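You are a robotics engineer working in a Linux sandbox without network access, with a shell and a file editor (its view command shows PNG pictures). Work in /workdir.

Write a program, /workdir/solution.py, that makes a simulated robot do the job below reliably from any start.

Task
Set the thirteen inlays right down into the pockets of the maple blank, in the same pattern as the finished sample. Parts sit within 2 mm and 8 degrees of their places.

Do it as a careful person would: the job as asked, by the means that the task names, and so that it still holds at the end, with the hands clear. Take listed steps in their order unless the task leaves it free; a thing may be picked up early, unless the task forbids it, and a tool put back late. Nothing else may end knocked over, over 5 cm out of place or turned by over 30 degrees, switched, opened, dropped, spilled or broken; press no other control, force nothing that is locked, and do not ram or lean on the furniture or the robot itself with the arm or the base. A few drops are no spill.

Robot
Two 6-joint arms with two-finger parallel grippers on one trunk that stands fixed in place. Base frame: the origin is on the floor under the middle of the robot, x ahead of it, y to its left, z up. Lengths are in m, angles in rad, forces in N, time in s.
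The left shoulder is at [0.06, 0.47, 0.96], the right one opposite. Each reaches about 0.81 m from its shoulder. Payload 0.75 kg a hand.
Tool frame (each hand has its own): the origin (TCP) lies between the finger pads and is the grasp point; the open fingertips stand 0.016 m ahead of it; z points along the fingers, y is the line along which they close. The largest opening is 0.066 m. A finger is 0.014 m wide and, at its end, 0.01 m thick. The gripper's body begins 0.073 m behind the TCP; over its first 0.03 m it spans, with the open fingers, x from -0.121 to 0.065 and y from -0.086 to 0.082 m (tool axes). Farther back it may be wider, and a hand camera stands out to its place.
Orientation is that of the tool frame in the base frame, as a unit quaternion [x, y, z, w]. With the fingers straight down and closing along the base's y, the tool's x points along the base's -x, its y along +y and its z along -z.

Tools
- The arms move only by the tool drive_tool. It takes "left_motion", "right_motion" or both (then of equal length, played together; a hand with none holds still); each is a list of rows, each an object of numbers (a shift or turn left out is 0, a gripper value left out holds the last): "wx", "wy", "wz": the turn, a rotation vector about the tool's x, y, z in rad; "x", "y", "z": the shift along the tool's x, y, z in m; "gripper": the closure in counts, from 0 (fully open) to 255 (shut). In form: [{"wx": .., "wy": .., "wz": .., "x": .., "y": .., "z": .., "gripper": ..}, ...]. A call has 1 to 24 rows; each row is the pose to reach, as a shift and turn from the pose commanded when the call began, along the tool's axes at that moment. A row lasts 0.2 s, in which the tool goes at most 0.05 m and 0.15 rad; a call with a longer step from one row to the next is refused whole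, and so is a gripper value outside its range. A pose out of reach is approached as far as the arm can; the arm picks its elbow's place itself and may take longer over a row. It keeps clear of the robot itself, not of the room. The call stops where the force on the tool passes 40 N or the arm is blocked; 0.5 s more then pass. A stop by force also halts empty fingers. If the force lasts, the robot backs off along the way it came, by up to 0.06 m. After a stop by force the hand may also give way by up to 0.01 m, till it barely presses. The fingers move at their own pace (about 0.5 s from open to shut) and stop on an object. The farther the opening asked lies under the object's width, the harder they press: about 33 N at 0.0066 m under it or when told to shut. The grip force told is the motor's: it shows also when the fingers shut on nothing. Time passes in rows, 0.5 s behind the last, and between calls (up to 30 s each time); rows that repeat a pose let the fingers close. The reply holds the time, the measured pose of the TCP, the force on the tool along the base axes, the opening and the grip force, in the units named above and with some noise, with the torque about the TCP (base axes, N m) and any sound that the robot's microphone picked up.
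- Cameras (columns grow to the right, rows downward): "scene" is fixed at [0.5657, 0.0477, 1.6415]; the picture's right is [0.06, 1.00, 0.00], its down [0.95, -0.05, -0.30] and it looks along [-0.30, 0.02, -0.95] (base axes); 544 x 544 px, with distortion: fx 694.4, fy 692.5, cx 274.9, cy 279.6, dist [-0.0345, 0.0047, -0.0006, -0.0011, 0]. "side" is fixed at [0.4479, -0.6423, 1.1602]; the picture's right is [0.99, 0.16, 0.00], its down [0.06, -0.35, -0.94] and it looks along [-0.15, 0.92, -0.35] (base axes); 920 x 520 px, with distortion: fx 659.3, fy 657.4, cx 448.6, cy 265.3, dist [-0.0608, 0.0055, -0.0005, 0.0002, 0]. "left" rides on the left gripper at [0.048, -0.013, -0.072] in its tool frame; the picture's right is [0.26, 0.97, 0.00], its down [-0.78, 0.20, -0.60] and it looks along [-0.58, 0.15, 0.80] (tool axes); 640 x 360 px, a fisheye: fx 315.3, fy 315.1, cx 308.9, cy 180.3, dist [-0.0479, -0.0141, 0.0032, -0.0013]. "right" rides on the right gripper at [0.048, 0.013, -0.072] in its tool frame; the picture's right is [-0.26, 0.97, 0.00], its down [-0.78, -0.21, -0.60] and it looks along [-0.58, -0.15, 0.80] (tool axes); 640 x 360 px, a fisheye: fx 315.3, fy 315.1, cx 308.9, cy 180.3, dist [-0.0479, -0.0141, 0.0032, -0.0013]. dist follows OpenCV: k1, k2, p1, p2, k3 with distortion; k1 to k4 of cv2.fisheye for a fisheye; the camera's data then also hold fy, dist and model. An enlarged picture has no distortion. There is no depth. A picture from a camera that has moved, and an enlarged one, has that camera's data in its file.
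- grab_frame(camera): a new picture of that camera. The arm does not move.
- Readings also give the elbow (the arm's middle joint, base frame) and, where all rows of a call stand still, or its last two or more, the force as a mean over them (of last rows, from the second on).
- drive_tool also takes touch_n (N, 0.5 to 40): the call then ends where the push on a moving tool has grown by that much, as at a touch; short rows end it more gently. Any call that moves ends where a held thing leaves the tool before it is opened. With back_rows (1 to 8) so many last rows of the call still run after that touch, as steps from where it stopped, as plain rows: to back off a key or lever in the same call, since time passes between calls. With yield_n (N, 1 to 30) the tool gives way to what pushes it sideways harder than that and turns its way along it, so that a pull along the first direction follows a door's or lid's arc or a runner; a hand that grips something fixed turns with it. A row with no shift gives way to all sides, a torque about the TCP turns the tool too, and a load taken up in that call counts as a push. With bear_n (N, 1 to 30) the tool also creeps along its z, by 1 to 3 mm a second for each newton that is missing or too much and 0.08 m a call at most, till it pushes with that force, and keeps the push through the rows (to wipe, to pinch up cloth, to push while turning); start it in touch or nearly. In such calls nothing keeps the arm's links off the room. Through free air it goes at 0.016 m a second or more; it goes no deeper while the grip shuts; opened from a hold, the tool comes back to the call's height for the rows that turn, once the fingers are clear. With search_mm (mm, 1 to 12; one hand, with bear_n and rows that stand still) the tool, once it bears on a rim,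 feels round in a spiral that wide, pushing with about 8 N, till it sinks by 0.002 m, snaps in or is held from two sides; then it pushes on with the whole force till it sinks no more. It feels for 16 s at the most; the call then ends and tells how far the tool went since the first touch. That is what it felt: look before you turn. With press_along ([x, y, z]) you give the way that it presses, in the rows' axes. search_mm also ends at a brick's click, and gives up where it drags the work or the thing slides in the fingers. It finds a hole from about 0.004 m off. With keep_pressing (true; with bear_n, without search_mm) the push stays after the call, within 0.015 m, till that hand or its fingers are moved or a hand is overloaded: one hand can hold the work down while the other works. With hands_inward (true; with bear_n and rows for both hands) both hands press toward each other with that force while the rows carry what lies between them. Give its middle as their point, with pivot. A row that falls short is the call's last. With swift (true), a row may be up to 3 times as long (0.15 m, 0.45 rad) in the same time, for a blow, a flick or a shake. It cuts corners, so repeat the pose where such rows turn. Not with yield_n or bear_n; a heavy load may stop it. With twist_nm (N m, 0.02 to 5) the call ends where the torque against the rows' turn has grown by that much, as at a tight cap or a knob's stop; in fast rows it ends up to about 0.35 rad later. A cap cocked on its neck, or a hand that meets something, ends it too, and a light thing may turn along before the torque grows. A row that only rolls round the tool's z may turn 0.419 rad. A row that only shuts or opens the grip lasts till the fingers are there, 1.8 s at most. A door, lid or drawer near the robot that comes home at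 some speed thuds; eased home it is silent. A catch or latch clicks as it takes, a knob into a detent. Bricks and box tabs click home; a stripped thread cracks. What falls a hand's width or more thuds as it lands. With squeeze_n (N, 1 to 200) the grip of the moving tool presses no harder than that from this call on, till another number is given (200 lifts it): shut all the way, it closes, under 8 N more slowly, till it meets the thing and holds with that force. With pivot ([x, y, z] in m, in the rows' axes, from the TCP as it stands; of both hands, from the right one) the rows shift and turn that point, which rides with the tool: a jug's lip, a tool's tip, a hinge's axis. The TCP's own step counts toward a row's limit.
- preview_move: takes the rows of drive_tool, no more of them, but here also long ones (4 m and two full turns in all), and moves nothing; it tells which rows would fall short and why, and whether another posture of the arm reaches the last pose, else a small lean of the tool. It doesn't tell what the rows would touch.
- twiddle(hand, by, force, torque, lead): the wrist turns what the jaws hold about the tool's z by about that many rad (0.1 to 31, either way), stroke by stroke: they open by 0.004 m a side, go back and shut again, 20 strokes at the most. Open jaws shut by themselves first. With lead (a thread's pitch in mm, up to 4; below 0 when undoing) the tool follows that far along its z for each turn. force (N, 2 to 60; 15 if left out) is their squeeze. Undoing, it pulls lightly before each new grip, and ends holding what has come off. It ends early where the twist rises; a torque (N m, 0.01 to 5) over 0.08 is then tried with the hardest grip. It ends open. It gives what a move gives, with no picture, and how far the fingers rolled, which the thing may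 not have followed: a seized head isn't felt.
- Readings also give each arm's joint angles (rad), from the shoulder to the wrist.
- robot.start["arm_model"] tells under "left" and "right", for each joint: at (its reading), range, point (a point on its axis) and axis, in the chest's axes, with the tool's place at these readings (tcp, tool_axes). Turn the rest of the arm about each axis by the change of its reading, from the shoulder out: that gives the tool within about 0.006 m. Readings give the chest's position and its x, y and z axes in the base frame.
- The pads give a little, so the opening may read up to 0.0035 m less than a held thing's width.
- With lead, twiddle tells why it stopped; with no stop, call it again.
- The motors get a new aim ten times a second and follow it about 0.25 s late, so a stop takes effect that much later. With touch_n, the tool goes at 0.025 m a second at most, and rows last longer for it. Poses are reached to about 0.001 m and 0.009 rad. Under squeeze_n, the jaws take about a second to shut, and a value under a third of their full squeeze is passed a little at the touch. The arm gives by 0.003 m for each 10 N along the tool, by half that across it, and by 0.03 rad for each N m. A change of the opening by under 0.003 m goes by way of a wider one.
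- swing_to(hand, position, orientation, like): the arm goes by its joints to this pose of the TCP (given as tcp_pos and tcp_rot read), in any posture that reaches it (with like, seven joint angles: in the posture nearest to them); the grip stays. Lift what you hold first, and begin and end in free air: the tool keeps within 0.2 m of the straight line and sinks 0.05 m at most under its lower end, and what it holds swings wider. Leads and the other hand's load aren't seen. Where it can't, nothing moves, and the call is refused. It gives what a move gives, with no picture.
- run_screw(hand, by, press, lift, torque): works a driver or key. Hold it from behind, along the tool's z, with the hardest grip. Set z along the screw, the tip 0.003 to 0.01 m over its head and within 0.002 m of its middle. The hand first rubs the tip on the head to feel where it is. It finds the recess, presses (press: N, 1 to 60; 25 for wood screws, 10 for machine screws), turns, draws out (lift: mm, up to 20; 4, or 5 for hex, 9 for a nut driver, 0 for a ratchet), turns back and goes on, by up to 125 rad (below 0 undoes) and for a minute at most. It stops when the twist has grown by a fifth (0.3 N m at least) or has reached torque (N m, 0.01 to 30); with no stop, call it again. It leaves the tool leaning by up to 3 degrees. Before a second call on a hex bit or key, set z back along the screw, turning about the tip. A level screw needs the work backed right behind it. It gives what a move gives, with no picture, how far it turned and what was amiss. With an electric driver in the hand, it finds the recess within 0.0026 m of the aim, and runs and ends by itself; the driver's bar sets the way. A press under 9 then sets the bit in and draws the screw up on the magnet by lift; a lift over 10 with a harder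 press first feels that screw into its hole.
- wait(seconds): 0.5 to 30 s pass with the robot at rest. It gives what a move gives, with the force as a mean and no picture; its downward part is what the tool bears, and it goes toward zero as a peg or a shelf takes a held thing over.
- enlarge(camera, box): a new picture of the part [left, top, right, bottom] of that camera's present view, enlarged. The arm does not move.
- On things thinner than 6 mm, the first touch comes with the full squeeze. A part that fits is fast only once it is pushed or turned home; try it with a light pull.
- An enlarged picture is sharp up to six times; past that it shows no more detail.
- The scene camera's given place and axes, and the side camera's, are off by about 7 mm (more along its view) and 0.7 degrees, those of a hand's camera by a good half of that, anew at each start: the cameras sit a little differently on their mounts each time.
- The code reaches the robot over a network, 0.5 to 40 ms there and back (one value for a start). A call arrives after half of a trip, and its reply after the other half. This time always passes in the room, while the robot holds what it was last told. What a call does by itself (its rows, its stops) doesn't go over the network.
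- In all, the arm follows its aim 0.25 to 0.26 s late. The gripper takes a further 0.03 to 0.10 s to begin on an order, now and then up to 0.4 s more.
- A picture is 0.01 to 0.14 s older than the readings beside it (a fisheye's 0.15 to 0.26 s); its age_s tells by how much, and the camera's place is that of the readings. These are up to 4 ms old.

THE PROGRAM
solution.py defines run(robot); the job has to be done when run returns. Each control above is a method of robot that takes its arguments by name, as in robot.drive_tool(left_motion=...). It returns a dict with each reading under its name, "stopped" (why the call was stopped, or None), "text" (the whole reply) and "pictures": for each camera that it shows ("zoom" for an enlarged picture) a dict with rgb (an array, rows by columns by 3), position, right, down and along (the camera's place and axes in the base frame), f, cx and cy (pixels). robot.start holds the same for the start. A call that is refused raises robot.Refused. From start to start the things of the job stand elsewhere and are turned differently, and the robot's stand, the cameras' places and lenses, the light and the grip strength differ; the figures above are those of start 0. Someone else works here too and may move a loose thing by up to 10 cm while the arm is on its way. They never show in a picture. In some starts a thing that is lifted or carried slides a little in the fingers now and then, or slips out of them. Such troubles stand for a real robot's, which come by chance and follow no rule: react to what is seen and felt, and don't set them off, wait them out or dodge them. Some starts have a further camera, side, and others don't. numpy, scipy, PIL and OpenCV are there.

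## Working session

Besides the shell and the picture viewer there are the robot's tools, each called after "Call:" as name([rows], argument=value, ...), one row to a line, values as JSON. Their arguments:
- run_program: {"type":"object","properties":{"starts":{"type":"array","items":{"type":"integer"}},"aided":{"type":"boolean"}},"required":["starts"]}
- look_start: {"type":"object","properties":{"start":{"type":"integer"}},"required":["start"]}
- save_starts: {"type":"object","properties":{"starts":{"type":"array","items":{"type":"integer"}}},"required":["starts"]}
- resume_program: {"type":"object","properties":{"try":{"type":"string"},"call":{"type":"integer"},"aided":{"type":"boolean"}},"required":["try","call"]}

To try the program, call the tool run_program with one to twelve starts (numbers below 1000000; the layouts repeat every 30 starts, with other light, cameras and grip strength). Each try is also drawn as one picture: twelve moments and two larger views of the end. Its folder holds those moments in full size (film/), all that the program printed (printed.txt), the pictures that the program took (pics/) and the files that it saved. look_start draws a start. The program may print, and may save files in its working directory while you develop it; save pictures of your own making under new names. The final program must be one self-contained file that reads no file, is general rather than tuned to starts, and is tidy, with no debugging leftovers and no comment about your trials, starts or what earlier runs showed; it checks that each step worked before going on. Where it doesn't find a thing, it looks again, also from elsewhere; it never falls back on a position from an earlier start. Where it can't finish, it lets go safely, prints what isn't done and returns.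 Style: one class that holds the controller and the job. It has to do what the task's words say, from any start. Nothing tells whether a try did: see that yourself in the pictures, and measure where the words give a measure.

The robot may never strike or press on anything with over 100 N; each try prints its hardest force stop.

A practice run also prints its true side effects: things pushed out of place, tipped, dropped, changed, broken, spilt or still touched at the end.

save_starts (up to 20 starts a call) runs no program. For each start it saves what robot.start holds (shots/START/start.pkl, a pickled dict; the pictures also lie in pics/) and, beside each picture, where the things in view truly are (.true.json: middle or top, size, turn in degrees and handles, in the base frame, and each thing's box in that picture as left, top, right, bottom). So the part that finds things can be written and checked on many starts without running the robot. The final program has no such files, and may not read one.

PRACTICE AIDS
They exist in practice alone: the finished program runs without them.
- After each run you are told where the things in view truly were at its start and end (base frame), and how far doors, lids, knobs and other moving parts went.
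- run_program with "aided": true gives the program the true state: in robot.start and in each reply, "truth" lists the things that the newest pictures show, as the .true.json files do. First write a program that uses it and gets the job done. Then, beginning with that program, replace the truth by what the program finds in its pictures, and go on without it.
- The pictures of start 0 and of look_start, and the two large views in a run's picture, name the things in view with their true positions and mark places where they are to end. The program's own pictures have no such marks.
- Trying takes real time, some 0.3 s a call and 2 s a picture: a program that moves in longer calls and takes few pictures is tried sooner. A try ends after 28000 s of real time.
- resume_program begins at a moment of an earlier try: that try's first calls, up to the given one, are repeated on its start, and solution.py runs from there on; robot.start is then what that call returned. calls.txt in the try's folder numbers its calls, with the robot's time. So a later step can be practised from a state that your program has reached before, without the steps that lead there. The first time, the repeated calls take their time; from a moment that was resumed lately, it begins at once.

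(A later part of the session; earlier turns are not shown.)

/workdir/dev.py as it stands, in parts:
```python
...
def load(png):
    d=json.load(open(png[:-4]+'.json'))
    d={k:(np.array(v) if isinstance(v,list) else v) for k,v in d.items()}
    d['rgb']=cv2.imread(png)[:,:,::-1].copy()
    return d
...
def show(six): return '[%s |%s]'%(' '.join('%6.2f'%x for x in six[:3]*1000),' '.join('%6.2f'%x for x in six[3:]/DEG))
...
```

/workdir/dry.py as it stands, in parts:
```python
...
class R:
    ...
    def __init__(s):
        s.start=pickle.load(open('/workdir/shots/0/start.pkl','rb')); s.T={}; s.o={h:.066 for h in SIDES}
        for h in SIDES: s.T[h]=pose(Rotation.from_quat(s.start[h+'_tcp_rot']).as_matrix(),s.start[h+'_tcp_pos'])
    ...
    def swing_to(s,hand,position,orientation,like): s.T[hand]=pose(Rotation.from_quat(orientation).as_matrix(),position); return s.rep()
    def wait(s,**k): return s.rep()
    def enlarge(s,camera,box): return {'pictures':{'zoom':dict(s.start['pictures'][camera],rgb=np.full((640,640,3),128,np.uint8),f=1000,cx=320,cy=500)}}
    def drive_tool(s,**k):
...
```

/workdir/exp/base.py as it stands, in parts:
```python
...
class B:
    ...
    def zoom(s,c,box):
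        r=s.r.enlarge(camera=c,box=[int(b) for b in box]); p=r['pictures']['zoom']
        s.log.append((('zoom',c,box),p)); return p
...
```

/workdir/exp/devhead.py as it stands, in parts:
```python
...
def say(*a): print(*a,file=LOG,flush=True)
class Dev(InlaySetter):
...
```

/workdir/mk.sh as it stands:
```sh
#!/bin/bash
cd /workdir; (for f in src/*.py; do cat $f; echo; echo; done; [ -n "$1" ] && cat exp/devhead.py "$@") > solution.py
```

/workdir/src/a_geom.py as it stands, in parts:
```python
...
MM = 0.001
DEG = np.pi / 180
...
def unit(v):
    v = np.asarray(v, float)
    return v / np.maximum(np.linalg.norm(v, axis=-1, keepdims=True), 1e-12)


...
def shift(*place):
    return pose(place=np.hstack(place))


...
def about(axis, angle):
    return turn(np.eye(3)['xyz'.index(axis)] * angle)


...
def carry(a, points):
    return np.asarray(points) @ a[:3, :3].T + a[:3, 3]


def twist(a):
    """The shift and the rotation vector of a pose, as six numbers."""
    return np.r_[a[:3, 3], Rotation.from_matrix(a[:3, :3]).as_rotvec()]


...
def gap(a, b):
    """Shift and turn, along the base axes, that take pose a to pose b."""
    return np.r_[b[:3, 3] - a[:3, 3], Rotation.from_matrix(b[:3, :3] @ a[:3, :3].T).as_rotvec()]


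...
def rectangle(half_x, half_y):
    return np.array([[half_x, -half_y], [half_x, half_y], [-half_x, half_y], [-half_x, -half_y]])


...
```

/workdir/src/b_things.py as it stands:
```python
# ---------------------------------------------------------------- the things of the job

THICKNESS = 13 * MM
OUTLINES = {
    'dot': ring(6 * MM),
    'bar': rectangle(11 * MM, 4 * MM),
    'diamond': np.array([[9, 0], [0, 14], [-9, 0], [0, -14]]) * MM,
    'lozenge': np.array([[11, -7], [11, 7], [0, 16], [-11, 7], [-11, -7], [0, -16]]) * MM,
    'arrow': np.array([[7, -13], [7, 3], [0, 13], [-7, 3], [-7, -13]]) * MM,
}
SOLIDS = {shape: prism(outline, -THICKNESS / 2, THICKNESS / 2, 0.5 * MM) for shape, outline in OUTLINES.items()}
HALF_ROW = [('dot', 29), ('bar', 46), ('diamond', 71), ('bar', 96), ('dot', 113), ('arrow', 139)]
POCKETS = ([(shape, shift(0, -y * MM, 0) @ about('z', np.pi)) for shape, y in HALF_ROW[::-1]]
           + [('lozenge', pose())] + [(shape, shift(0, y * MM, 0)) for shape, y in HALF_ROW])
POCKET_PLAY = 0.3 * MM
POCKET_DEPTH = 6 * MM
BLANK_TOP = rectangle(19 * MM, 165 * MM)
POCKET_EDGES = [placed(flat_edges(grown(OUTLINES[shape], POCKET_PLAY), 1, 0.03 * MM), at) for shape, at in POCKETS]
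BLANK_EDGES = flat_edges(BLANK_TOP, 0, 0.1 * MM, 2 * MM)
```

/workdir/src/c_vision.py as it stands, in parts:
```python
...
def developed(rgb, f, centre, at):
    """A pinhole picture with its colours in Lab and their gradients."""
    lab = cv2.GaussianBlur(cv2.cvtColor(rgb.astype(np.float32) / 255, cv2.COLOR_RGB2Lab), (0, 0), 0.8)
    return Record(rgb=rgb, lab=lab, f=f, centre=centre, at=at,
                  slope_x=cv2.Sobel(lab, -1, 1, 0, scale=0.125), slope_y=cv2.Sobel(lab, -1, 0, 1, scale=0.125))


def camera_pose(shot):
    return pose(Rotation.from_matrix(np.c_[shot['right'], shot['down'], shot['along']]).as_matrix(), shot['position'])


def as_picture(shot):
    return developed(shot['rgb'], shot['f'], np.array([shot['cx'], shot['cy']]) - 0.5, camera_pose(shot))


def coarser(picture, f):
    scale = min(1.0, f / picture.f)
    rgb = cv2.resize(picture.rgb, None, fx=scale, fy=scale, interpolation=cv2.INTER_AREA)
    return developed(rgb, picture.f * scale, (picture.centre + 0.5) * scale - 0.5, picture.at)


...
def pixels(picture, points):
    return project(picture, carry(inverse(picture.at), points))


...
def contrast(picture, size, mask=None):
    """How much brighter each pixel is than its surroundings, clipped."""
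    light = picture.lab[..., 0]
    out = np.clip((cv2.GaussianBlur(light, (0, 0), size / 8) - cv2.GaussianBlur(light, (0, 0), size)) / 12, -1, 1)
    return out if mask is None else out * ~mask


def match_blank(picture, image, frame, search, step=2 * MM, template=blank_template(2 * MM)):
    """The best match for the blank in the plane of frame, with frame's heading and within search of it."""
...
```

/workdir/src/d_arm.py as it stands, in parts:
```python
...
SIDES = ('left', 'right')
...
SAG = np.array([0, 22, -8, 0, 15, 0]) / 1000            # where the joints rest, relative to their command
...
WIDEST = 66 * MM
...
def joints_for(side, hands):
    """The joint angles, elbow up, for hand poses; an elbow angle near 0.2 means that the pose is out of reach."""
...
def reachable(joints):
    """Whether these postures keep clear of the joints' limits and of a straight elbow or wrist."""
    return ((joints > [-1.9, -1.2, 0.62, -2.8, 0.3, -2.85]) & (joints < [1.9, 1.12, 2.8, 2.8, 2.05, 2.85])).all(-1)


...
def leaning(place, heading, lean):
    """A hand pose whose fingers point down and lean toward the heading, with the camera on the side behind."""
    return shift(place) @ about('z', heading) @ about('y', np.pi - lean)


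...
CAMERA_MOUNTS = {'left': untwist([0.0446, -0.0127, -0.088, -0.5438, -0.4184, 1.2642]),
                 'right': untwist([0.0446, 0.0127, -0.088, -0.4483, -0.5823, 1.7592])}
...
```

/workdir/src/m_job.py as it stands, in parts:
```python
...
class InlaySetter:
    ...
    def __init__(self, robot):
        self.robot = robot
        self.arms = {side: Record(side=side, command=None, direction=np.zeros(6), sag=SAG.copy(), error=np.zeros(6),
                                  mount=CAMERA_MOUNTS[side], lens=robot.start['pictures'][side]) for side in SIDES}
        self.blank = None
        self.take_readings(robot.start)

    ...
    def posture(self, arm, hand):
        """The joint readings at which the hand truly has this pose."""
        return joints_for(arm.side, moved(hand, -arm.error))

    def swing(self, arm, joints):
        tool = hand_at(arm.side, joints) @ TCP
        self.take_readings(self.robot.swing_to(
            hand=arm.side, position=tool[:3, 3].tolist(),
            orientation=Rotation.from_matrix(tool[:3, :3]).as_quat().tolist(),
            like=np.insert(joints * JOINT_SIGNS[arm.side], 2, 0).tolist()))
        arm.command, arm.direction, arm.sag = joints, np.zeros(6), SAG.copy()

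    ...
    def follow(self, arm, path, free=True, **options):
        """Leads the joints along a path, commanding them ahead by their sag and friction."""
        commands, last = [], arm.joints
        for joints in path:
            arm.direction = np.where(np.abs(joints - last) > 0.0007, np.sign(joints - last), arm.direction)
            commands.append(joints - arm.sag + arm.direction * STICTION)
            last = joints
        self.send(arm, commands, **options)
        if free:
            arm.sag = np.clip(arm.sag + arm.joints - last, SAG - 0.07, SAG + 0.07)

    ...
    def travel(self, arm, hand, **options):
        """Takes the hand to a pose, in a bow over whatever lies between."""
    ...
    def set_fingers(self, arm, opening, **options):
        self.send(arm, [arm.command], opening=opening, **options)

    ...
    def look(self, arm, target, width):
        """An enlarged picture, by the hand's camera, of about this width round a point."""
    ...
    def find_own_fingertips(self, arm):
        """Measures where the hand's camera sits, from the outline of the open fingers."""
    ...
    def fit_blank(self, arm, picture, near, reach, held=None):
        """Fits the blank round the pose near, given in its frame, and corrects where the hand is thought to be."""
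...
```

```bash
cd /workdir; cat exp/e5.py; echo ------; cat exp/e7.py; ls shots/0 shots/0/pics; cat shots/0/pics/*scene*.true.json | head -50
```

```text
def run(robot):
    j=Dev(robot); arm=j.arms['left']; j.blank=shift(0.553,0.035,0.788)
    j.swing(j.arms['right'],joints_for('right',leaning([0.25,-0.40,1.0],0,0)))
    j.swing(arm,joints_for('left',leaning([0.45,0.14,0.9],0,0.3)))
    j.find_own_fingertips(arm); say('mount',show(gap(CAMERA_MOUNTS['left'],arm.mount)))
    # shape, place, yaw of the inlay frame, pocket, heading in the inlay frame, lean, width
    for shape,place,yaw,k,head,lean,width in [('dot',[0.428,0.087,0.7535],0,11,-0.5,0.2,12),('bar',[0.473,0.009,0.7535],-100,10,0,0.45,8),('diamond',[0.391,0.119,0.7465],96,9,-57.3*DEG,0.35,15.1)]:
        T=shift(place)@about('z',yaw*DEG)
        if shape=='bar': T=shift(place)@about('z',-10*DEG+np.pi/2); T=min([T@about('z',a) for a in (0,np.pi)],key=lambda t:-t[0,0]+t[1,0])
        if shape=='diamond': T=shift(place)@about('z',(-174+90)*DEG); T=min([T@about('z',a) for a in (0,np.pi)],key=lambda t:-(t@about('z',head))[0,0]+(t@about('z',head))[1,0])
        if shape=='bar': T=shift(place)@about('z',-10*DEG)
        G=leaning([0,0,(-1+5*abs(np.sin(lean)))*MM],head,lean)
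        say(shape,'pick q',joints_for('left',T@G),'put q',joints_for('left',j.blank@POCKETS[k][1]@G))
        j.travel(arm,shift(0,0,.03)@T@G,opening=(width+14)*MM)
        for h,reach in ((14,12),(0,3),(0,2)):
            p=j.look(arm,T[:3,3],0.05 if reach>5 else 0.035)
            f=j.fit_inlay(arm,p,shape,inverse(j.hand(arm))@T,spread(reach*MM,np.array([3,3,10 if shape!='dot' else .1])*DEG),reach*MM)
            T2=j.hand(arm)@f.in_hand; say('  inlay moved',show(gap(T,T2)),'hand off',show(gap(T2@G,j.hand(arm)))); T=T2
            if reach>2:
                H=shift(0,0,h*MM)@T@G; j.follow(arm,j.line(arm,j.hand(arm),shift(0,0,3*MM)@H)+j.run_up(arm,H)[1:]+[j.posture(arm,H)])
        j.set_fingers(arm,0,squeeze_n=20); say('grip',arm.opening,j.reply['left_gripper_force'],j.reply['clock'])
        H=j.hand(arm); j.follow(arm,j.line(arm,H,shift(0,0,.03)@H))
        held=f.in_hand
        p=j.look(arm,carry(j.hand(arm),held[:3,3]),0.035)
        f=j.fit_inlay(arm,p,shape,held,spread(2*MM,np.array([3,3,3 if shape!='dot' else .1])*DEG),3*MM); say('  in hand',show(gap(held,f.in_hand)),'vs plan',show(gap(inverse(G),f.in_hand)),arm.opening); held=f.in_hand
        P=j.blank@POCKETS[k][1]
        def goal(h): return P@shift(0,0,h*MM+THICKNESS/2)@inverse(held)
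        j.travel(arm,goal(15))
        for it,h in enumerate((3,3,3,-6,-10,None)):
            p=j.look(arm,P[:3,3]+[0,0,.005],0.1 if it==0 else 0.06)
            f=j.fit_inlay(arm,p,shape,held,spread(.5*MM,np.array([1,1,1 if shape!='dot' else .1])*DEG),0); d=gap(held,f.in_hand)
            e0=arm.error; j.fit_blank(arm,p,POCKETS[k][1],12*MM if it==0 else 4*MM,(shape,held))
            say('  error',show(arm.error),'held change',show(d),'\n      inlay vs pocket',show(gap(P@shift(0,0,THICKNESS/2),j.hand(arm)@f.in_hand)),j.reply['left_ft_force'])
            if h==3: j.settle(arm,goal(h)); H=goal(h)
            elif h: j.follow(arm,j.line(arm,H,shift(0,0,-9*MM if h==-6 else -6*MM)@H,2*MM),free=False); H=shift(0,0,-9*MM)@H
        j.set_fingers(arm,(width+5)*MM)
        H=j.hand(arm); j.follow(arm,j.line(arm,H,shift(0,0,.03)@H))
        p=j.look(arm,P[:3,3]+[0,0,.005],0.06); j.fit_blank(arm,p,POCKETS[k][1],4*MM)
        f=j.fit_inlay(arm,p,shape,inverse(j.hand(arm))@P,spread(3*MM,np.array([3,3,3 if shape!='dot' else .1])*DEG),5*MM)
        say('  released',show(gap(P@shift(0,0,THICKNESS/2),j.hand(arm)@f.in_hand)))
------
def tilt_path(shape,head,scale=1.0,press=8,push=10):
    """poses of the inlay's bottom middle in the pocket's frame"""
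    back=-np.array([np.cos(head),np.sin(head)]); O=OUTLINES[shape]
    if shape=='dot': c=back*6*MM; u=back; g=u*0.25; off=u*3.5*MM
    else:
        i=np.argmax(unit(O)@back); c=O[i]; E=np.array([O[i-1]-c,O[(i+1)%len(O)]-c])
        g=np.linalg.solve(E,-np.ones(2)*2.2*MM); N=side_normals(O)[[i-1,i]]; off=np.linalg.solve(N,np.ones(2)*3*MM); u=unit(N.sum(0))
    w=np.cross(UP,np.r_[g,0])*scale
    def at(xy,z,t): return shift(c+xy,z*MM)@turn(w*t)@shift(-c,0)
    return [at(-off,2,1),at(-off,-3,1),at(-off,-press*.7,1),at(u*push*MM,-press,1),at(u*push*MM,-press-2,.5),at(u*push*MM*.7,-press-4,0),at(0*u,-press-6,0)],np.degrees(np.linalg.norm(w))
def run(robot):
    j=Dev(robot); arm=j.arms['left']; j.blank=shift(0.553,0.035,0.788); rng=np.random.default_rng(0)
    j.swing(j.arms['right'],joints_for('right',leaning([0.25,-0.40,1.0],0,0)))
    j.swing(arm,joints_for('left',leaning([0.45,0.14,0.9],0,0.3)))
    j.find_own_fingertips(arm)
    for shape,place,yaw,k,head,lean,width in [('bar',[0.473,0.009,0.7535],-100,10,0,0.4,8),('dot',[0.428,0.087,0.7535],0,11,-0.5,0.2,12),('arrow',[0.491,0.116,0.7535],1,12,-np.pi/2,0.2,14)]:
        T=shift(place)@about('z',yaw*DEG); R=lambda d:np.array([d,d,d if shape!='dot' else .1])*DEG
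        G=leaning([0,0,(-1+5*abs(np.sin(lean)))*MM],head,lean)
        if shape=='arrow': G=shift(0,-3*MM,0)@G
        say(shape,'pick q',joints_for('left',T@G),'put q',joints_for('left',j.blank@POCKETS[k][1]@G))
        j.travel(arm,shift(0,0,.03)@T@G,opening=(width+14)*MM)
        for it in range(6):
            reach=12 if it==0 else 3
            p=j.look(arm,T[:3,3],0.05 if reach>5 else 0.04)
            f=j.fit_inlay(arm,p,shape,inverse(j.hand(arm))@T,spread(reach*MM,R(5)),reach*MM)
            T=j.hand(arm)@f.in_hand; off=twist(inverse(T@G)@j.hand(arm))
            if it>0 and (np.abs(off[:3])<[.0015,.003,.0012]).all(): break
            H=shift(0,0,(10 if it==0 else 0)*MM)@T@G; j.settle(arm,H)
        j.set_fingers(arm,0,squeeze_n=25); say('grip',it,arm.opening,j.reply['left_gripper_force'])
        H=j.hand(arm); j.follow(arm,j.line(arm,H,shift(0,0,.03)@H))
        held=f.in_hand; P=j.blank@POCKETS[k][1]
        def hand_for(B): return P@B@shift(0,0,THICKNESS/2)@inverse(held)
        def see(refit,wide=False):
            nonlocal held
            p=j.look(arm,P[:3,3]+[0,0,.005],0.1 if wide else 0.07); d=np.zeros(6)
            if refit:
                f=j.fit_inlay(arm,p,shape,held,spread(1.5*MM,R(3)),3*MM if wide else 0); d=twist(inverse(held)@f.in_hand); held=f.in_hand
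            j.fit_blank(arm,p,POCKETS[k][1],12*MM if wide else 5*MM,(shape,held))
            return twist(inverse(P)@j.hand(arm)@held@shift(0,0,-THICKNESS/2)),d
        def dense(Bs,n): 
            out=[]
            for a,b,m in zip(Bs,Bs[1:],n): out+=[j.posture(arm,hand_for(between(a,b,(i+1)/m))) for i in range(m)]
            return out
        j.travel(arm,hand_for(shift(0,0,.015))); see(True,True)
        for strat in ['plain','tilt','raster','search']*4:
            try:
                j.settle(arm,hand_for(shift(0,0,.004))); e0,d=see(True)
                if strat=='plain': j.follow(arm,j.run_up(arm,hand_for(shift(0,0,.003)))+dense([shift(0,0,.003),shift(0,0,-.01)],[6]),free=False)
                if strat=='tilt':
                    Bs,ang=tilt_path(shape,head); j.follow(arm,j.run_up(arm,hand_for(shift(0,0,.003)@Bs[0]))[2:]); j.follow(arm,j.run_up(arm,hand_for(Bs[0]))+dense(Bs,[2,2,5,3,3,2]),free=False)
                if strat=='raster':
                    Bs=[shift(0,0,.003),shift(0,0,-.003)]+[shift(r*np.cos(a),r*np.sin(a),-.004) for a,r in zip(np.arange(36)*np.pi/3,np.linspace(.002,.007,36))]+[shift(0,0,-.01)]
                    j.follow(arm,j.run_up(arm,hand_for(Bs[0]))+dense(Bs,[3]+[1]*37),free=False)
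                if strat=='search':
                    down=(hand_at('left',arm.command)[:3,:3].T@[0,0,-1]).tolist()
                    r=robot.drive_tool(left_motion=[{}]*4,bear_n=4,search_mm=4,press_along=down); j.take_readings(r); say('   ',r['stopped'],[l for l in r['text'].split('\n') if not l.startswith(('left','right','chest'))])
                    arm.command=arm.joints-arm.sag; 
                e1,_=see(False); say('RES',shape,strat,'hover',show(e0),'slip',show(d),'end',show(e1),j.reply['left_ft_force'],arm.opening)
                H=j.hand(arm)
                if strat=='search':
                    up=hand_at('left',arm.command)[:3,:3].T@[0,0,1]; j.take_readings(robot.drive_tool(left_motion=[dict(zip('xyz',(up*h).tolist())) for h in np.linspace(.01,.08,8)])); j.swing(arm,j.posture(arm,shift(0,0,.05)@H)); j.settle(arm,hand_for(shift(0,0,.015))); see(True,True)
                else: j.follow(arm,j.line(arm,H,shift(0,0,.012)@H,3*MM))
            except Mishap as m: say('MISHAP',m); return
        j.travel(arm,shift(0,0,.02)@T@inverse(held)); j.settle(arm,shift(0,0,-.001)@T@inverse(held)); j.set_fingers(arm,(width+10)*MM); H=j.hand(arm); j.follow(arm,j.line(arm,H,shift(0,0,.03)@H))
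shots/0:
pics
start.pkl

shots/0/pics:
000_left.json
000_left.png
000_left.true.json
000_right.json
000_right.png
000_right.true.json
000_scene.json
000_scene.png
000_scene.true.json
000_side.json
000_side.png
000_side.true.json
{"time_s": 0.0, "things": [{"name": "red arrow inlay", "centre": [0.491, 0.116, 0.753], "size": [0.026, 0.014, 0.013], "yaw": -89.0, "tilt": 0, "foot_top_z": [0.747, 0.76], "box": [320, 426, 341, 440]}, {"name": "black dot inlay", "centre": [0.428, 0.087, 0.753], "size": [0.012, 0.012, 0.013], "yaw": 86.0, "tilt": 0, "foot_top_z": [0.747, 0.76], "box": [298, 380, 308, 391]}, {"name": "teal bar inlay", "centre": [0.497, -0.043, 0.752], "size": [0.008, 0.022, 0.013], "yaw": 112.0, "tilt": 37, "foot_top_z": [0.739, 0.764], "box": [197, 436, 212, 457]}, {"name": "purple diamond inlay", "centre": [0.428, -0.069, 0.753], "size": [0.028, 0.018, 0.013], "yaw": 100.0, "tilt": 0, "foot_top_z": [0.747, 0.76], "box": [172, 387, 193, 401]}, {"name": "black bar inlay", "centre": [0.373, 0.195, 0.746], "size": [0.008, 0.022, 0.013], "yaw": 6.0, "tilt": 0, "foot_top_z": [0.74, 0.753], "box": [372, 334, 391, 344]}, {"name": "red dot inlay", "centre": [0.473, 0.061, 0.753], "size": [0.012, 0.012, 0.013], "yaw": 91.0, "tilt": 0, "foot_top_z": [0.747, 0.76], "box": [281, 417, 291, 427]}, {"name": "teal lozenge inlay", "centre": [0.366, 0.012, 0.746], "size": [0.032, 0.022, 0.013], "yaw": -81.0, "tilt": 0, "foot_top_z": [0.74, 0.753], "box": [232, 334, 255, 354]}, {"name": "red dot inlay", "centre": [0.473, -0.095, 0.753], "size": [0.012, 0.012, 0.013], "yaw": 82.0, "tilt": 0, "foot_top_z": [0.747, 0.76], "box": [158, 425, 169, 435]}, {"name": "black bar inlay", "centre": [0.379, -0.107, 0.746], "size": [0.008, 0.022, 0.013], "yaw": 77.0, "tilt": 0, "foot_top_z": [0.74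, 0.753], "box": [148, 349, 159, 368]}, {"name": "purple diamond inlay", "centre": [0.391, 0.119, 0.746], "size": [0.028, 0.018, 0.013], "yaw": -174.0, "tilt": 0, "foot_top_z": [0.74, 0.753], "box": [318, 346, 332, 368]}, {"name": "teal bar inlay", "centre": [0.473, 0.009, 0.753], "size": [0.008, 0.022, 0.013], "yaw": -10.0, "tilt": 0, "foot_top_z": [0.747, 0.76], "box": [236, 421, 254, 429]}, {"name": "black dot inlay", "centre": [0.415, -0.027, 0.753], "size": [0.012, 0.012, 0.013], "yaw": 159.0, "tilt": 0, "foot_top_z": [0.747, 0.76], "box": [210, 376, 220, 387]}, {"name": "red arrow inlay", "centre": [0.505, 0.219, 0.747], "size": [0.026, 0.014, 0.013], "yaw": 112.0, "tilt": 90, "foot_top_z": [0.74, 0.754], "box": [399, 430, 423, 449]}, {"name": "green cue tip", "centre": [0.412, 0.319, 0.761], "size": [0.014, 0.014, 0.008], "yaw": -90.0, "tilt": 0, "foot_top_z": [0.757, 0.765], "box": [475, 354, 487, 366]}, {"name": "white ferrule", "centre": [0.46, 0.319, 0.759], "size": [0.013, 0.013, 0.019], "yaw": -90.0, "tilt": 0, "foot_top_z": [0.75, 0.769], "box": [479, 390, 494, 403]}, {"name": "felt-topped inlay board", "centre": [0.451, 0.035, 0.743], "size": [0.36, 0.082, 0.007], "yaw": -90.0, "tilt": 0, "foot_top_z": [0.74, 0.747], "box": [125, 366, 407, 449]}]}
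```

View /workdir/start0/pics/000_scene.png

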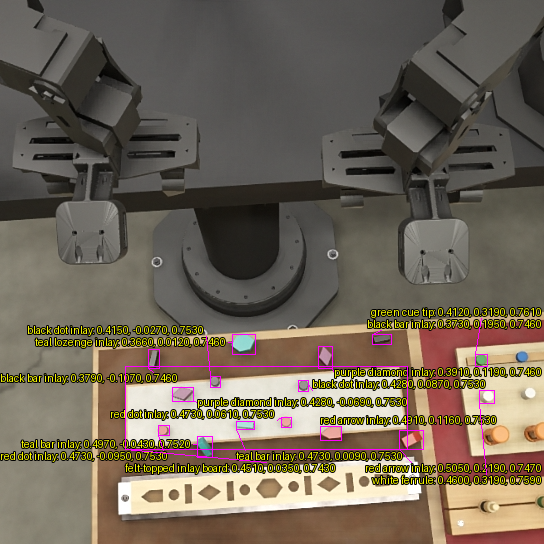

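```bash
cd /workdir; df -h . /tmp | cat; du -sh runs shots; ls runs; ls runs/012_start0 | head -8; ls runs/012_start0/pics | head -5; ls runs/012_start0/pics | wc -l; cat runs/012_start0/pics/*zoom*.json | head -c 900; echo; head -c 1200 runs/012_start0/calls.txt; nproc; free -m
```

```text
Filesystem      Size  Used Avail Use% Mounted on
/dev/vda        252G  2.1G   80G   3% /
/dev/vda        252G  2.1G   80G   3% /
430M	runs
154M	shots
003_start0
004_start0
005_start0
005_start14
005_start7
006_start0
006_start30
006_start60
007_start0
007_start14
007_start7
008_start0
008_start14
008_start7
009_start0
010_start0
011_start0
012_start0
calls.txt
film
film.png
k001.pkl
k002.pkl
k003.pkl
k004.pkl
k005.pkl
000_left.json
000_left.png
000_right.json
000_right.png
000_scene.json
258
{"position": [0.3812, 0.1279, 0.9675], "right": [-0.2465, 0.9675, -0.0569], "down": [0.5795, 0.1942, 0.7915], "along": [0.7768, 0.1622, -0.6085], "f": 402.4, "cx": 314.5, "cy": 320.6, "age_s": 0.173}{"position": [0.4783, 0.0839, 0.8472], "right": [0.9931, 0.0699, -0.0944], "down": [0.1169, -0.5162, 0.8484], "along": [0.0106, -0.8536, -0.5209], "f": 1337.5, "cx": 324.3, "cy": 846.6, "age_s": 0.179}{"position": [0.4707, 0.0851, 0.8261], "right": [0.9912, 0.0989, -0.0876], "down": [0.1263, -0.5135, 0.8487], "along": [0.039, -0.8524, -0.5214], "f": 1728.0, "cx": 270.8, "cy": 690.8, "age_s": 0.153}{"position": [0.4726, 0.0813, 0.8196], "right": [0.9901, 0.0978, -0.1015], "down": [0.137, -0.5003, 0.855], "along": [0.0327, -0.8603, -0.5086], "f": 1642.8, "cx": 325.4, "cy": 667.7, "age_s": 0.164}{"position": [0.4732, 0.0843, 0.8143], "right": [0.991, 0.0849, -0.1034], "down": [0.1323, -0.5047, 0
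1 1.9 s swing_to
2 4.2 s swing_to
3 4.2 s enlarge
4 10.4 s drive_tool
5 11.3 s drive_tool
6 11.3 s enlarge
7 13.0 s drive_tool
8 13.0 s enlarge
9 14.8 s drive_tool
10 14.8 s enlarge
11 16.6 s drive_tool
12 16.6 s enlarge
13 18.3 s drive_tool
14 19.6 s drive_tool
15 25.1 s drive_tool
16 26.2 s drive_tool
17 26.3 s enlarge
18 29.0 s drive_tool
19 29.0 s enlarge
20 31.7 s drive_tool
21 31.7 s enlarge
22 33.5 s drive_tool
23 35.0 s drive_tool
24 35.0 s enlarge
25 36.5 s drive_tool
26 41.4 s drive_tool
27 41.4 s enlarge
28 43.1 s drive_tool
29 44.7 s drive_tool
30 44.7 s enlarge
31 50.3 s drive_tool
32 54.9 s drive_tool
33 54.9 s enlarge
34 56.7 s drive_tool
35 59.0 s drive_tool
36 59.0 s enlarge
37 69.1 s drive_tool
38 69.2 s enlarge
39 71.6 s drive_tool
40 73.2 s swing_to
41 75.5 s drive_tool
42 75.5 s enlarge
43 78.3 s drive_tool
44 78.3 s enlarge
45 81.3 s drive_tool
46 81.3 s enlarge
47 83.0 s drive_tool
48 84.5 s drive_tool
49 84.6 s enlarge
50 86.1 s drive_tool
51 90.9 s drive_tool
52 90.9 s enlarge
53 92.7 s drive_tool
54 94.2 s drive_tool
55 94.2 s enlarge
56 99.8 s drive_tool
57 104.5 s drive_tool
58 104.5 s enlarge
59 106.3 s drive_tool
60 107.8 s drive_tool
61 107.9 s enlarg2
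               total        used        free      shared  buff/cache   available
Mem:            3987         306        3474          13         428        3680
Swap:              0           0           0
```

```bash
cd /workdir; cat mont.py; python3 - <<'E'
import cv2,numpy as np
ims=[cv2.resize(cv2.imread(f'shots/{i}/pics/000_scene.png'),(330,330),interpolation=cv2.INTER_AREA) for i in range(30)]
for i,m in enumerate(ims): cv2.putText(m,str(i),(5,20),0,0.7,(0,255,255),2)
cv2.imwrite('/tmp/m.png',np.vstack([np.hstack(ims[r*6:r*6+6]) for r in range(5)]))
E
```

```text
import cv2, numpy as np, sys
def mont(files, out, cols=3, w=640, labels=None):
    ims=[]
    for k,f in enumerate(files):
        im=cv2.imread(f) if isinstance(f,str) else f
        s=w/im.shape[1]
        im=cv2.resize(im,(w,int(round(im.shape[0]*s))),interpolation=cv2.INTER_AREA if s<1 else cv2.INTER_CUBIC)
        lab=labels[k] if labels else (f.split('/')[-1] if isinstance(f,str) else '')
        cv2.putText(im,lab,(4,14),0,0.5,(0,255,255),1,cv2.LINE_AA)
        ims.append(im)
    rows=[]
    for i in range(0,len(ims),cols):
        r=ims[i:i+cols]; h=max(x.shape[0] for x in r)
        r=[np.pad(x,((0,h-x.shape[0]),(0,0),(0,0))) for x in r]
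        while len(r)<cols: r.append(np.zeros((h,w,3),np.uint8))
        rows.append(np.hstack(r))
    cv2.imwrite(out,np.vstack(rows))
if __name__=='__main__':
    mont(sys.argv[4:],sys.argv[1],int(sys.argv[2]),int(sys.argv[3]))
```

View /tmp/m.png

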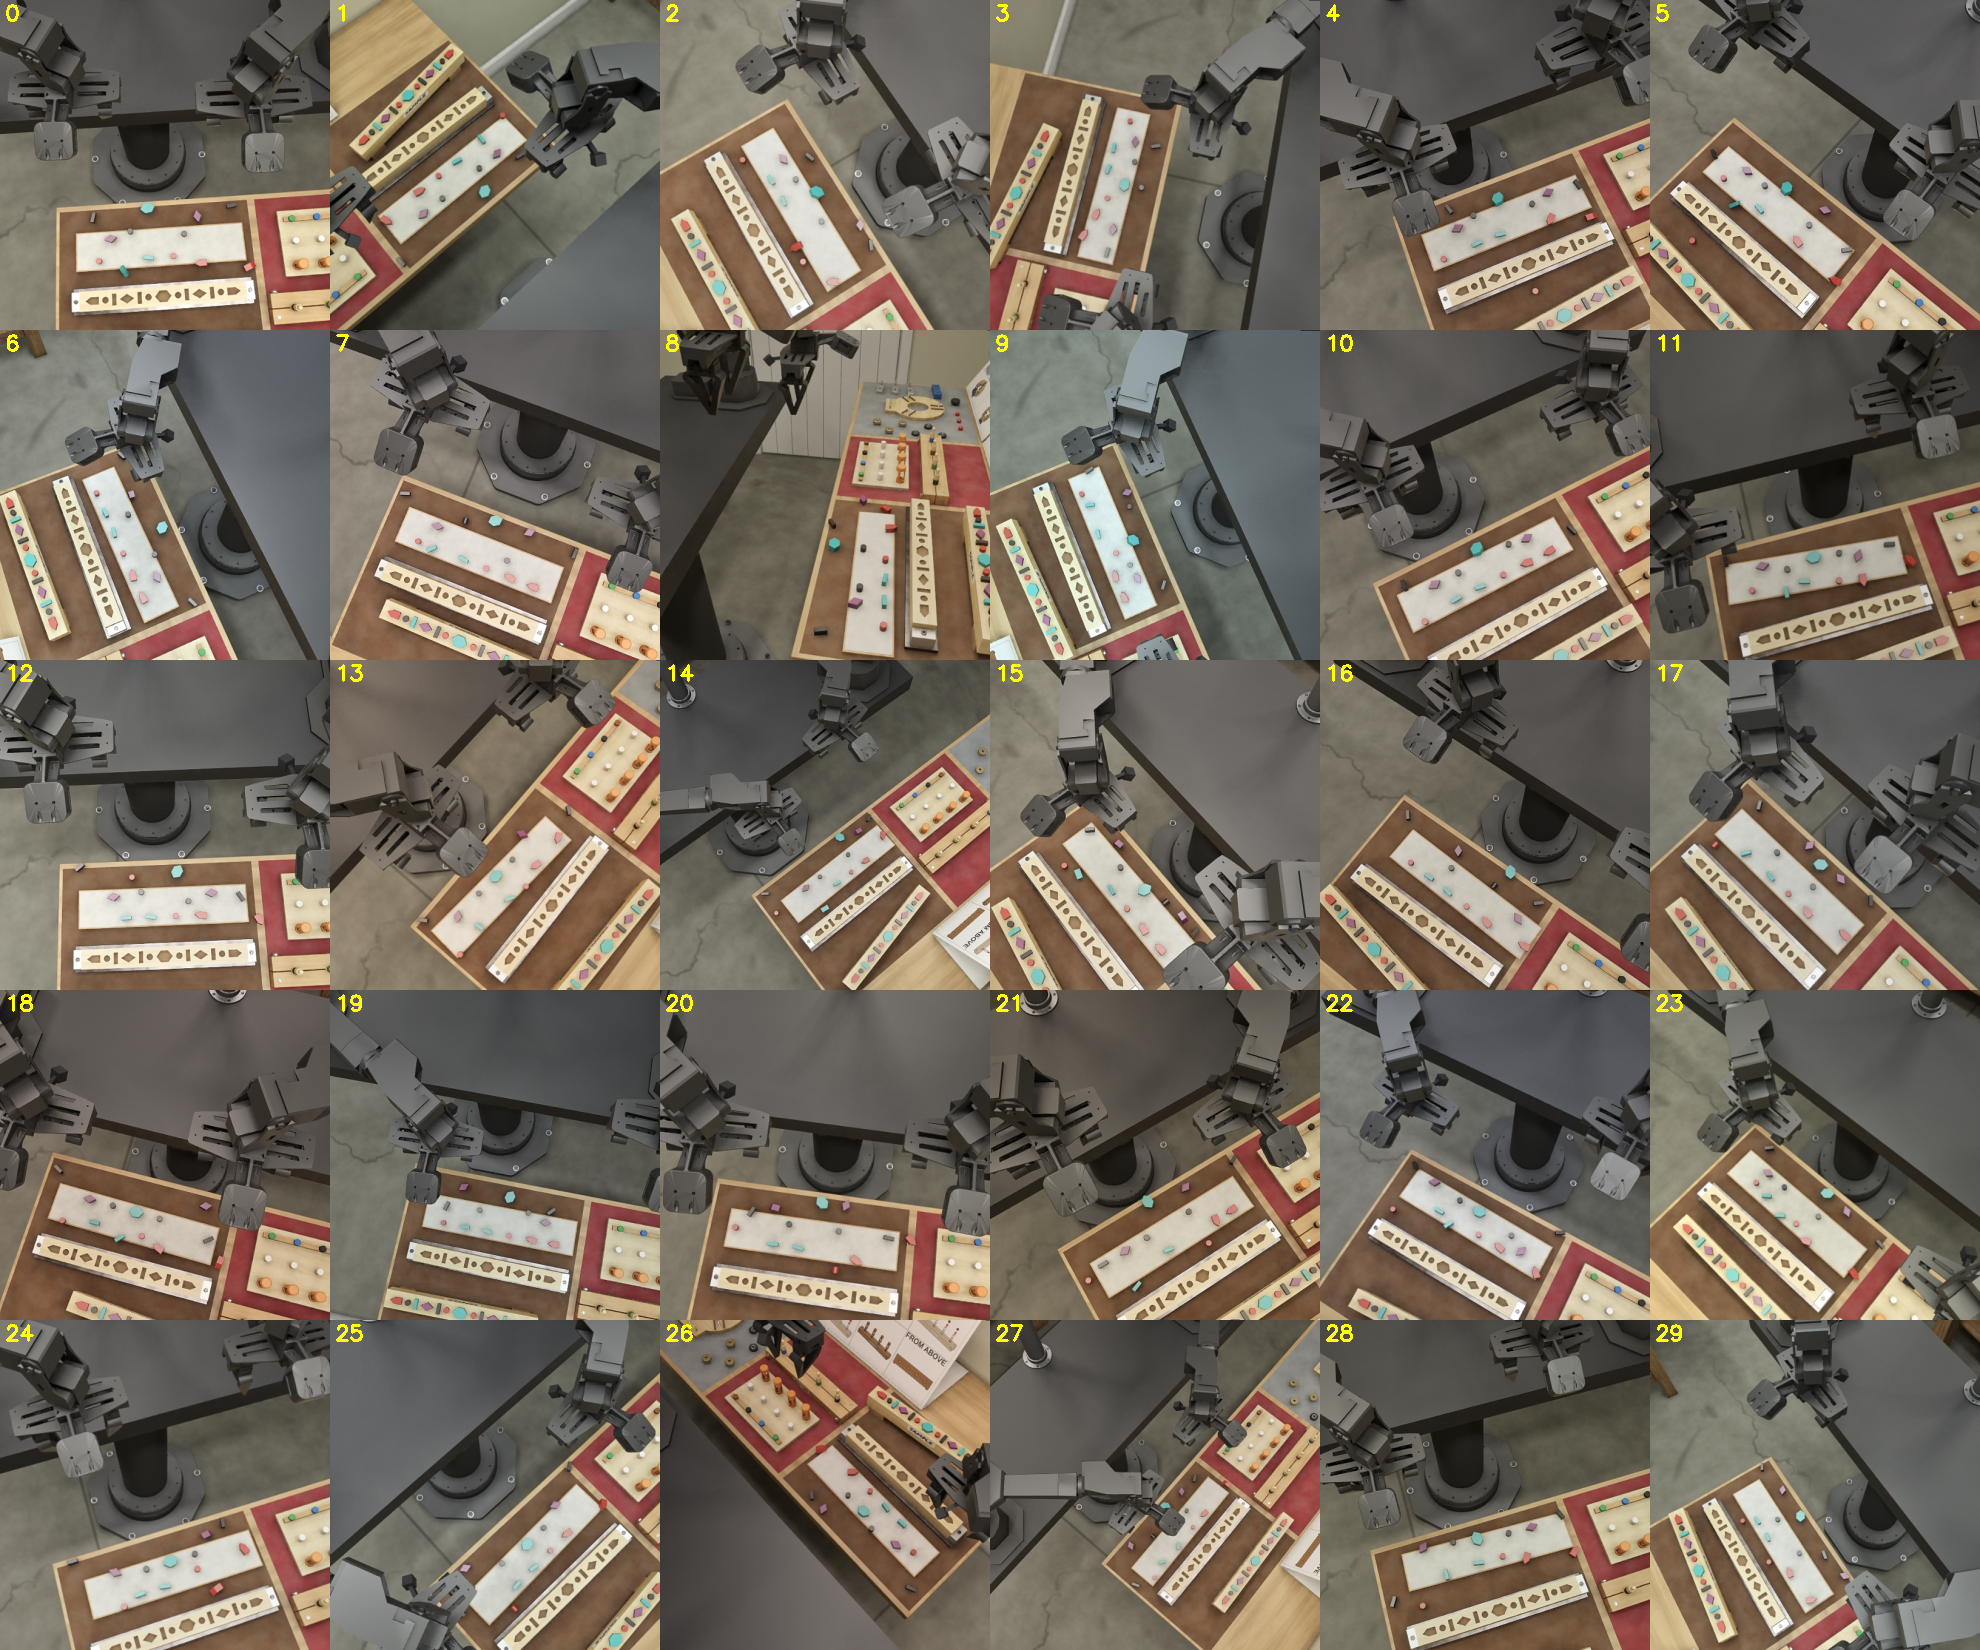

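```bash
cd /workdir; python3 - <<'E'
import json,glob,pickle,numpy as np
L={}
for i in range(30):
    th=[]
    for f in sorted(glob.glob(f'shots/{i}/pics/*.true.json')):
        for t in json.load(open(f))['things']:
            if not any(t['name']==u['name'] and np.allclose(t['centre'],u['centre'],atol=.002) for u in th): th.append({k:v for k,v in t.items() if k!='box'})
    L[i]=th
    print(i,sum(t['name'].endswith(' inlay') for t in th),[ (t['name'][:6],t['centre']) for t in th if 'blank' in t['name'] or 'sample' in t['name']])
print([t for t in L[1] if not t['name'].endswith(' inlay')])
pickle.dump(L,open('layouts.pkl','wb'))
E
ls runs/012_start0/pics | sed -n 5,14p; python3 -c "
import cv2,glob
print({cv2.imread(f).shape for f in glob.glob('/workdir/runs/00[3-8]*/pics/*zoom.png')})"; cat shots/0/pics/000_scene.json
```

```text
0 13 []
1 13 []
2 13 [('pocket', [0.553, -0.015, 0.764])]
3 13 []
4 13 [('pocket', [0.503, 0.035, 0.764])]
5 13 []
6 13 []
7 13 []
8 13 []
9 13 []
10 13 []
11 13 [('pocket', [0.503, -0.115, 0.764])]
12 13 []
13 13 []
14 13 [('pocket', [0.603, 0.035, 0.764])]
15 13 [('pocket', [0.503, 0.035, 0.764])]
16 13 []
17 13 [('pocket', [0.503, -0.065, 0.764])]
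18 13 []
19 13 [('pocket', [0.553, 0.085, 0.764])]
20 13 []
21 13 []
22 13 [('pocket', [0.603, 0.035, 0.764])]
23 13 []
24 13 []
25 13 []
26 13 [('pocket', [0.453, -0.015, 0.764])]
27 13 []
28 13 [('pocket', [0.603, -0.065, 0.764])]
29 13 []
[{'name': 'green cue tip', 'centre': [0.412, 0.319, 0.761], 'size': [0.014, 0.014, 0.008], 'yaw': -90.0, 'tilt': 0, 'foot_top_z': [0.757, 0.765]}, {'name': 'orange tip clamp', 'centre': [0.51, 0.319, 0.773], 'size': [0.021, 0.021, 0.046], 'yaw': -90.0, 'tilt': 0, 'foot_top_z': [0.75, 0.796]}, {'name': 'white ferrule', 'centre': [0.46, 0.319, 0.759], 'size': [0.013, 0.013, 0.019], 'yaw': -90.0, 'tilt': 0, 'foot_top_z': [0.75, 0.769]}]
000_scene.json
000_scene.png
000_side.json
000_side.png
003_zoom.json
003_zoom.png
007_zoom.json
007_zoom.png
009_zoom.json
009_zoom.png
{(544, 544, 3), (518, 920, 3), (640, 640, 3)}
{"position": [0.5657, 0.0477, 1.6415], "right": [0.0553, 0.9985, 0.0], "down": [0.9517, -0.0527, -0.3023], "along": [-0.3019, 0.0167, -0.9532], "f": 694.4, "cx": 274.9, "cy": 279.6, "fy": 692.5, "dist": [-0.0345, 0.0047, -0.0006, -0.0011, 0], "model": "radial", "age_s": 0.077}
```

```bash
cd /workdir; cat > t7.py <<'E'
from dev import *
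L=pickle.load(open('layouts.pkl','rb'))
for i in range(30):
    s=load(f'shots/{i}/pics/000_scene.png'); p=as_picture(s); t=time.time()
    c=contrast(p,8)
    r=[match_blank(p,c,shift(0.55,0,0.788)@about('z',a*DEG),(0.2,0.25)) for a in np.arange(-20,21,1.0)]
    sc,at=max(r,key=lambda x:x[0])
    other=max([x for x in r if np.linalg.norm(x[1][:2,3]-at[:2,3])>0.02]+[(0,np.eye(4))],key=lambda x:x[0])
    print(i,'%.2f'%sc,at[:2,3],'%.0f'%(twist(at)[5]/DEG),'| %.2f'%other[0],other[1][:2,3],'%.2fs'%(time.time()-t))
E
python3 t7.py
```

```text
0 0.88 [0.5513 0.042 ] 1 | 0.42 [0.5461 0.1824] 0.16s
1 0.81 [0.552 0.036] 0 | 0.66 [0.6513 0.0016] 0.17s
2 0.84 [ 0.554 -0.018] 0 | 0.38 [0.5473 0.1241] 0.16s
3 0.84 [0.61  0.046] 0 | 0.58 [0.7125 0.1233] 0.17s
4 0.82 [0.5007 0.0429] -1 | 0.36 [0.497  0.1848] 0.13s
5 0.84 [ 0.55 -0.08] 0 | 0.42 [ 0.6633 -0.1001] 0.12s
6 0.87 [0.5044 0.0248] -1 | 0.67 [0.616  0.0023] 0.12s
7 0.86 [ 0.594 -0.018] 0 | 0.39 [0.5874 0.1249] 0.15s
8 0.80 [ 0.6046 -0.083 ] -1 | 0.48 [ 0.7139 -0.0937] 0.15s
9 0.87 [ 0.576 -0.016] 0 | 0.66 [0.669  0.0183] 0.14s
10 0.82 [0.606 0.038] 0 | 0.28 [ 0.6132 -0.104 ] 0.12s
11 0.82 [ 0.4998 -0.1049] 1 | 0.40 [0.4953 0.0363] 0.11s
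12 0.86 [0.56 0.04] 0 | 0.42 [0.5554 0.1808] 0.12s
13 0.84 [ 0.5488 -0.07  ] -1 | 0.48 [ 0.6839 -0.0635] 0.12s
14 0.87 [0.5934 0.0368] 1 | 0.47 [0.7139 0.0369] 0.12s
15 0.86 [0.51  0.036] 0 | 0.37 [0.62   0.0731] 0.11s
16 0.87 [ 0.544 -0.012] 0 | 0.53 [ 0.6412 -0.0509] 0.12s
17 0.87 [ 0.502 -0.07 ] 0 | 0.39 [0.4968 0.0725] 0.11s
18 0.86 [ 0.4472 -0.0678] 1 | 0.45 [0.4407 0.0726] 0.12s
19 0.88 [0.548 0.094] 0 | 0.41 [0.5415 0.236 ] 0.12s
20 0.86 [ 0.51  -0.016] 0 | 0.44 [0.5052 0.1252] 0.12s
21 0.84 [ 0.5037 -0.0172] -1 | 0.37 [0.5013 0.1229] 0.11s
22 0.83 [0.594 0.034] 0 | 0.40 [0.588  0.1731] 0.13s
23 0.84 [0.496 0.08 ] 0 | 0.38 [0.4903 0.2224] 0.14s
24 0.80 [ 0.612 -0.066] 0 | 0.25 [ 0.6081 -0.2079] 0.11s
25 0.86 [ 0.55  -0.116] 0 | 0.34 [ 0.6825 -0.117 ] 0.13s
26 0.74 [ 0.4657 -0.0145] -1 | 0.49 [0.6033 0.0328] 0.11s
27 0.86 [ 0.534 -0.128] 0 | 0.35 [0.5289 0.0122] 0.11s
28 0.84 [ 0.594 -0.074] 0 | 0.38 [ 0.4329 -0.0399] 0.11s
29 0.80 [0.536 0.042] 0 | 0.68 [0.6312 0.0076] 0.12s
```

```bash
cd /workdir; python3 - <<'E'
import re
s=open('src/b_things.py').read().replace('POCKET_DEPTH = 6','POCKET_DEPTH = 5'); open('src/b_things.py','w').write(s)
s=open('src/c_vision.py').read()
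s=s.replace('''def coarser(''','''def stitched(shots):
    """One picture from several enlargements of the same view."""
    f = min(shot['f'] for shot in shots)
    corners = np.array([(np.array([(0, 0), shot['rgb'].shape[1::-1]]) - [shot['cx'], shot['cy']]) * f / shot['f']
                        for shot in shots])
    origin = corners[:, 0].min(0)
    size = np.ceil(corners[:, 1].max(0) - origin).astype(int)
    rgb = np.zeros((size[1], size[0], 3), np.uint8)
    for shot, corner in zip(shots, corners[:, 0]):
        scale = f / shot['f']
        warp = np.c_[np.eye(2) * scale, corner - origin + (scale - 1) / 2]
        cv2.warpAffine(shot['rgb'], warp, size.tolist(), rgb, borderMode=cv2.BORDER_TRANSPARENT)
    return developed(rgb, f, -origin - 0.5, camera_pose(shots[0]))


def coarser(''')
open('src/c_vision.py','w').write(s)
E
cat > exp/e8.py <<'E'
def run(robot):
    j=Dev(robot); rng=np.random.default_rng(int(abs(robot.start['left_ft_force'][0])*1000))
    L=pickle.load(open('/workdir/layouts.pkl','rb')); t0=[t for t in robot.start['truth'] if t['name'].endswith(' inlay')]
    lay=max(L,key=lambda i:sum(any(np.allclose(t['centre'],u['centre'],atol=.002) for u in L[i]) for t in t0)); say('layout',lay)
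    meta=dict(layout=lay,pics=[],truth=list(robot.start['truth']))
    for side,y in (('left',.4),('right',-.4)): j.swing(j.arms[side],joints_for(side,leaning([0.25,y,1.0],0,0)))
    shot=robot.grab_frame(camera='scene')['pictures']['scene']; p=as_picture(shot); c=contrast(p,8)
    sc,B=max([match_blank(p,c,shift(0.55,0,0.788)@about('z',a*DEG),(0.2,0.25)) for a in np.arange(-10,11,1.0)],key=lambda x:x[0])
    region=pixels(p,carry(B,np.c_[rectangle(.2,.28)+[-.01,0],np.full(4,-.04)])); lo,hi=np.clip(region.min(0),0,544),np.clip(region.max(0),0,544)
    shots=[]; S=190
    for x in np.linspace(lo[0],hi[0]-S,int(np.ceil((hi[0]-lo[0])/(S-6)))):
        for y in np.linspace(lo[1],hi[1]-S,int(np.ceil((hi[1]-lo[1])/(S-6)))):
            box=[int(x),int(y),int(x)+S,int(y)+S]
            if cv2.intersectConvexConvex(region.astype(np.float32),(rectangle(S/2,S/2)+[x+S/2,y+S/2]).astype(np.float32))[0]>0:
                r=robot.enlarge(camera='scene',box=box); shots.append(r['pictures']['zoom']); meta['truth']+=r['truth']
    p=stitched(shots); cv2.imwrite('scene.png',p.rgb[:,:,::-1]); meta['scene']=dict(f=p.f,centre=p.centre,at=p.at,B=B); say('tiles',len(shots))
    tb=[t for t in meta['truth'] if t['name'].startswith('pocket')]
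    j.blank=shift(tb[0]['centre'][:2],.788) if tb else B; meta['blank_true']=bool(tb); say('blank',j.blank[:3,3],bool(tb))
    try:
      for side,sg in (('left',1),('right',-1)):
        arm=j.arms[side]
        j.swing(arm,joints_for(side,leaning([0.42,0.14*sg,0.93],0,0.3))); say('fingers',j.find_own_fingertips(arm),show(gap(CAMERA_MOUNTS[side],arm.mount)))
        n=0
        for tries in range(3000):
            k=rng.integers(13); H=j.blank@shift(POCKETS[k][1][:3,3])@leaning([0,0,.045 if n else .08],rng.uniform(-1.7,1.7) if n else -sg*.5,rng.uniform(-.3,.8))
            if not reachable(j.posture(arm,H)): continue
            j.travel(arm,H); p=j.look(arm,carry(j.blank,POCKETS[k][1][:3,3]),0.13); f=j.fit_blank(arm,p,POCKETS[k][1],25*MM if n==0 else 15*MM)
            say(side,k,arm.joints,show(arm.error),'%.2f'%f.support); meta['pics'].append((p.n,'blank',k)); n+=1
            if n==9: break
        for t in sorted(L[lay],key=lambda t:t['centre'][1]):
            if not t['name'].endswith(' inlay') or (t['centre'][1]>0.01)!=(sg>0): continue
            for tries in range(3000):
                H=shift(t['centre'])@leaning([0,0,.033],rng.uniform(-1.7,1.7),rng.uniform(-.1,.3)+tries*.001)
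                if reachable(j.posture(arm,H)): break
            if abs(t['centre'][0]-j.blank[0,3])<.065: H=shift(0,0,.03)@H
            j.travel(arm,H,opening=40*MM); p=j.look(arm,np.array(t['centre']),0.09); meta['pics'].append((p.n,'inlay',t))
        j.set_fingers(arm,WIDEST)
        for dx in (-.12,0,.11):
            target=carry(j.blank,[dx,sg*.11,-.035])
            for lean in np.arange(.15,1,.05):
                H=leaning([0,0,0],0,lean); H=shift(target-carry(H@shift(arm.mount[:3,3]),.24*unit([-.3,0,1])))@H
                if reachable(j.posture(arm,H)): break
            else: continue
            j.travel(arm,H); p=j.look(arm,target,0.3); meta['pics'].append((p.n,'far',lean))
        j.travel(arm,leaning([0.3,.35*sg,1.0],0,0))
    except Mishap as m: say('MISHAP',m)
    pickle.dump(meta,open('meta.pkl','wb'))
E
./mk.sh exp/e8.py; python3 - <<'E'
s=open('/workdir/dry.py').read()
s=s.replace("s.o={h:.066 for h in SIDES}","s.o={h:.066 for h in SIDES}; s.start['truth']=pickle.load(open('/workdir/layouts.pkl','rb'))[0]")
s=s.replace("    def wait(","    def grab_frame(s,camera): return s.start\n    def wait(").replace("return {'pictures':{'zoom'","return {'truth':[],'pictures':{'zoom'")
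open('/workdir/dry.py','w').write(s)
E
python3 dry.py; cat /tmp/dry/log.txt | head -8
```

```text
156.89999999999998
layout 0
tiles 6
blank [0.5513 0.042  0.788 ] False
   pic 1 fingers support 0.00 n 43
fingers False [  0.00   0.00   0.00 |  0.00   0.00   0.00]
   pic 2 blank support 0.00 n 179
left 9 [-0.645   0.7392  1.0945  0.0721  0.9739 -0.2008] [  0.00   0.00   0.00 |  0.00   0.00   0.00] 0.00
   pic 3 blank support 0.00 n 193
```

```bash
cd /workdir; python3 - <<'E'
s=open('src/m_job.py').read()
s=s.replace("sag=SAG.copy(), error=np.zeros(6),","sag=SAG.copy(), doubt=5.0, error=np.zeros(6),")
s=s.replace("arm.command, arm.direction, arm.sag = joints, np.zeros(6), SAG.copy()","arm.command, arm.direction, arm.sag, arm.doubt = joints, np.zeros(6), SAG.copy(), 5.0")
s=s.replace("        commands, last = [], arm.joints\n","        commands, last = [], arm.joints\n        arm.doubt += 0.1 + 8 * np.abs(path[-1] - last).max()\n")
s=s.replace("""            arm.sag = np.clip(arm.sag + arm.joints - last, SAG - 0.07, SAG + 0.07)""","""            arm.doubt /= 1 + arm.doubt
            arm.sag = np.clip(arm.sag + arm.doubt * (arm.joints - last), SAG - 0.07, SAG + 0.07)""")
open('src/m_job.py','w').write(s)
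E
./mk.sh exp/e8.py; python3 dry.py
```

```text
156.7
```

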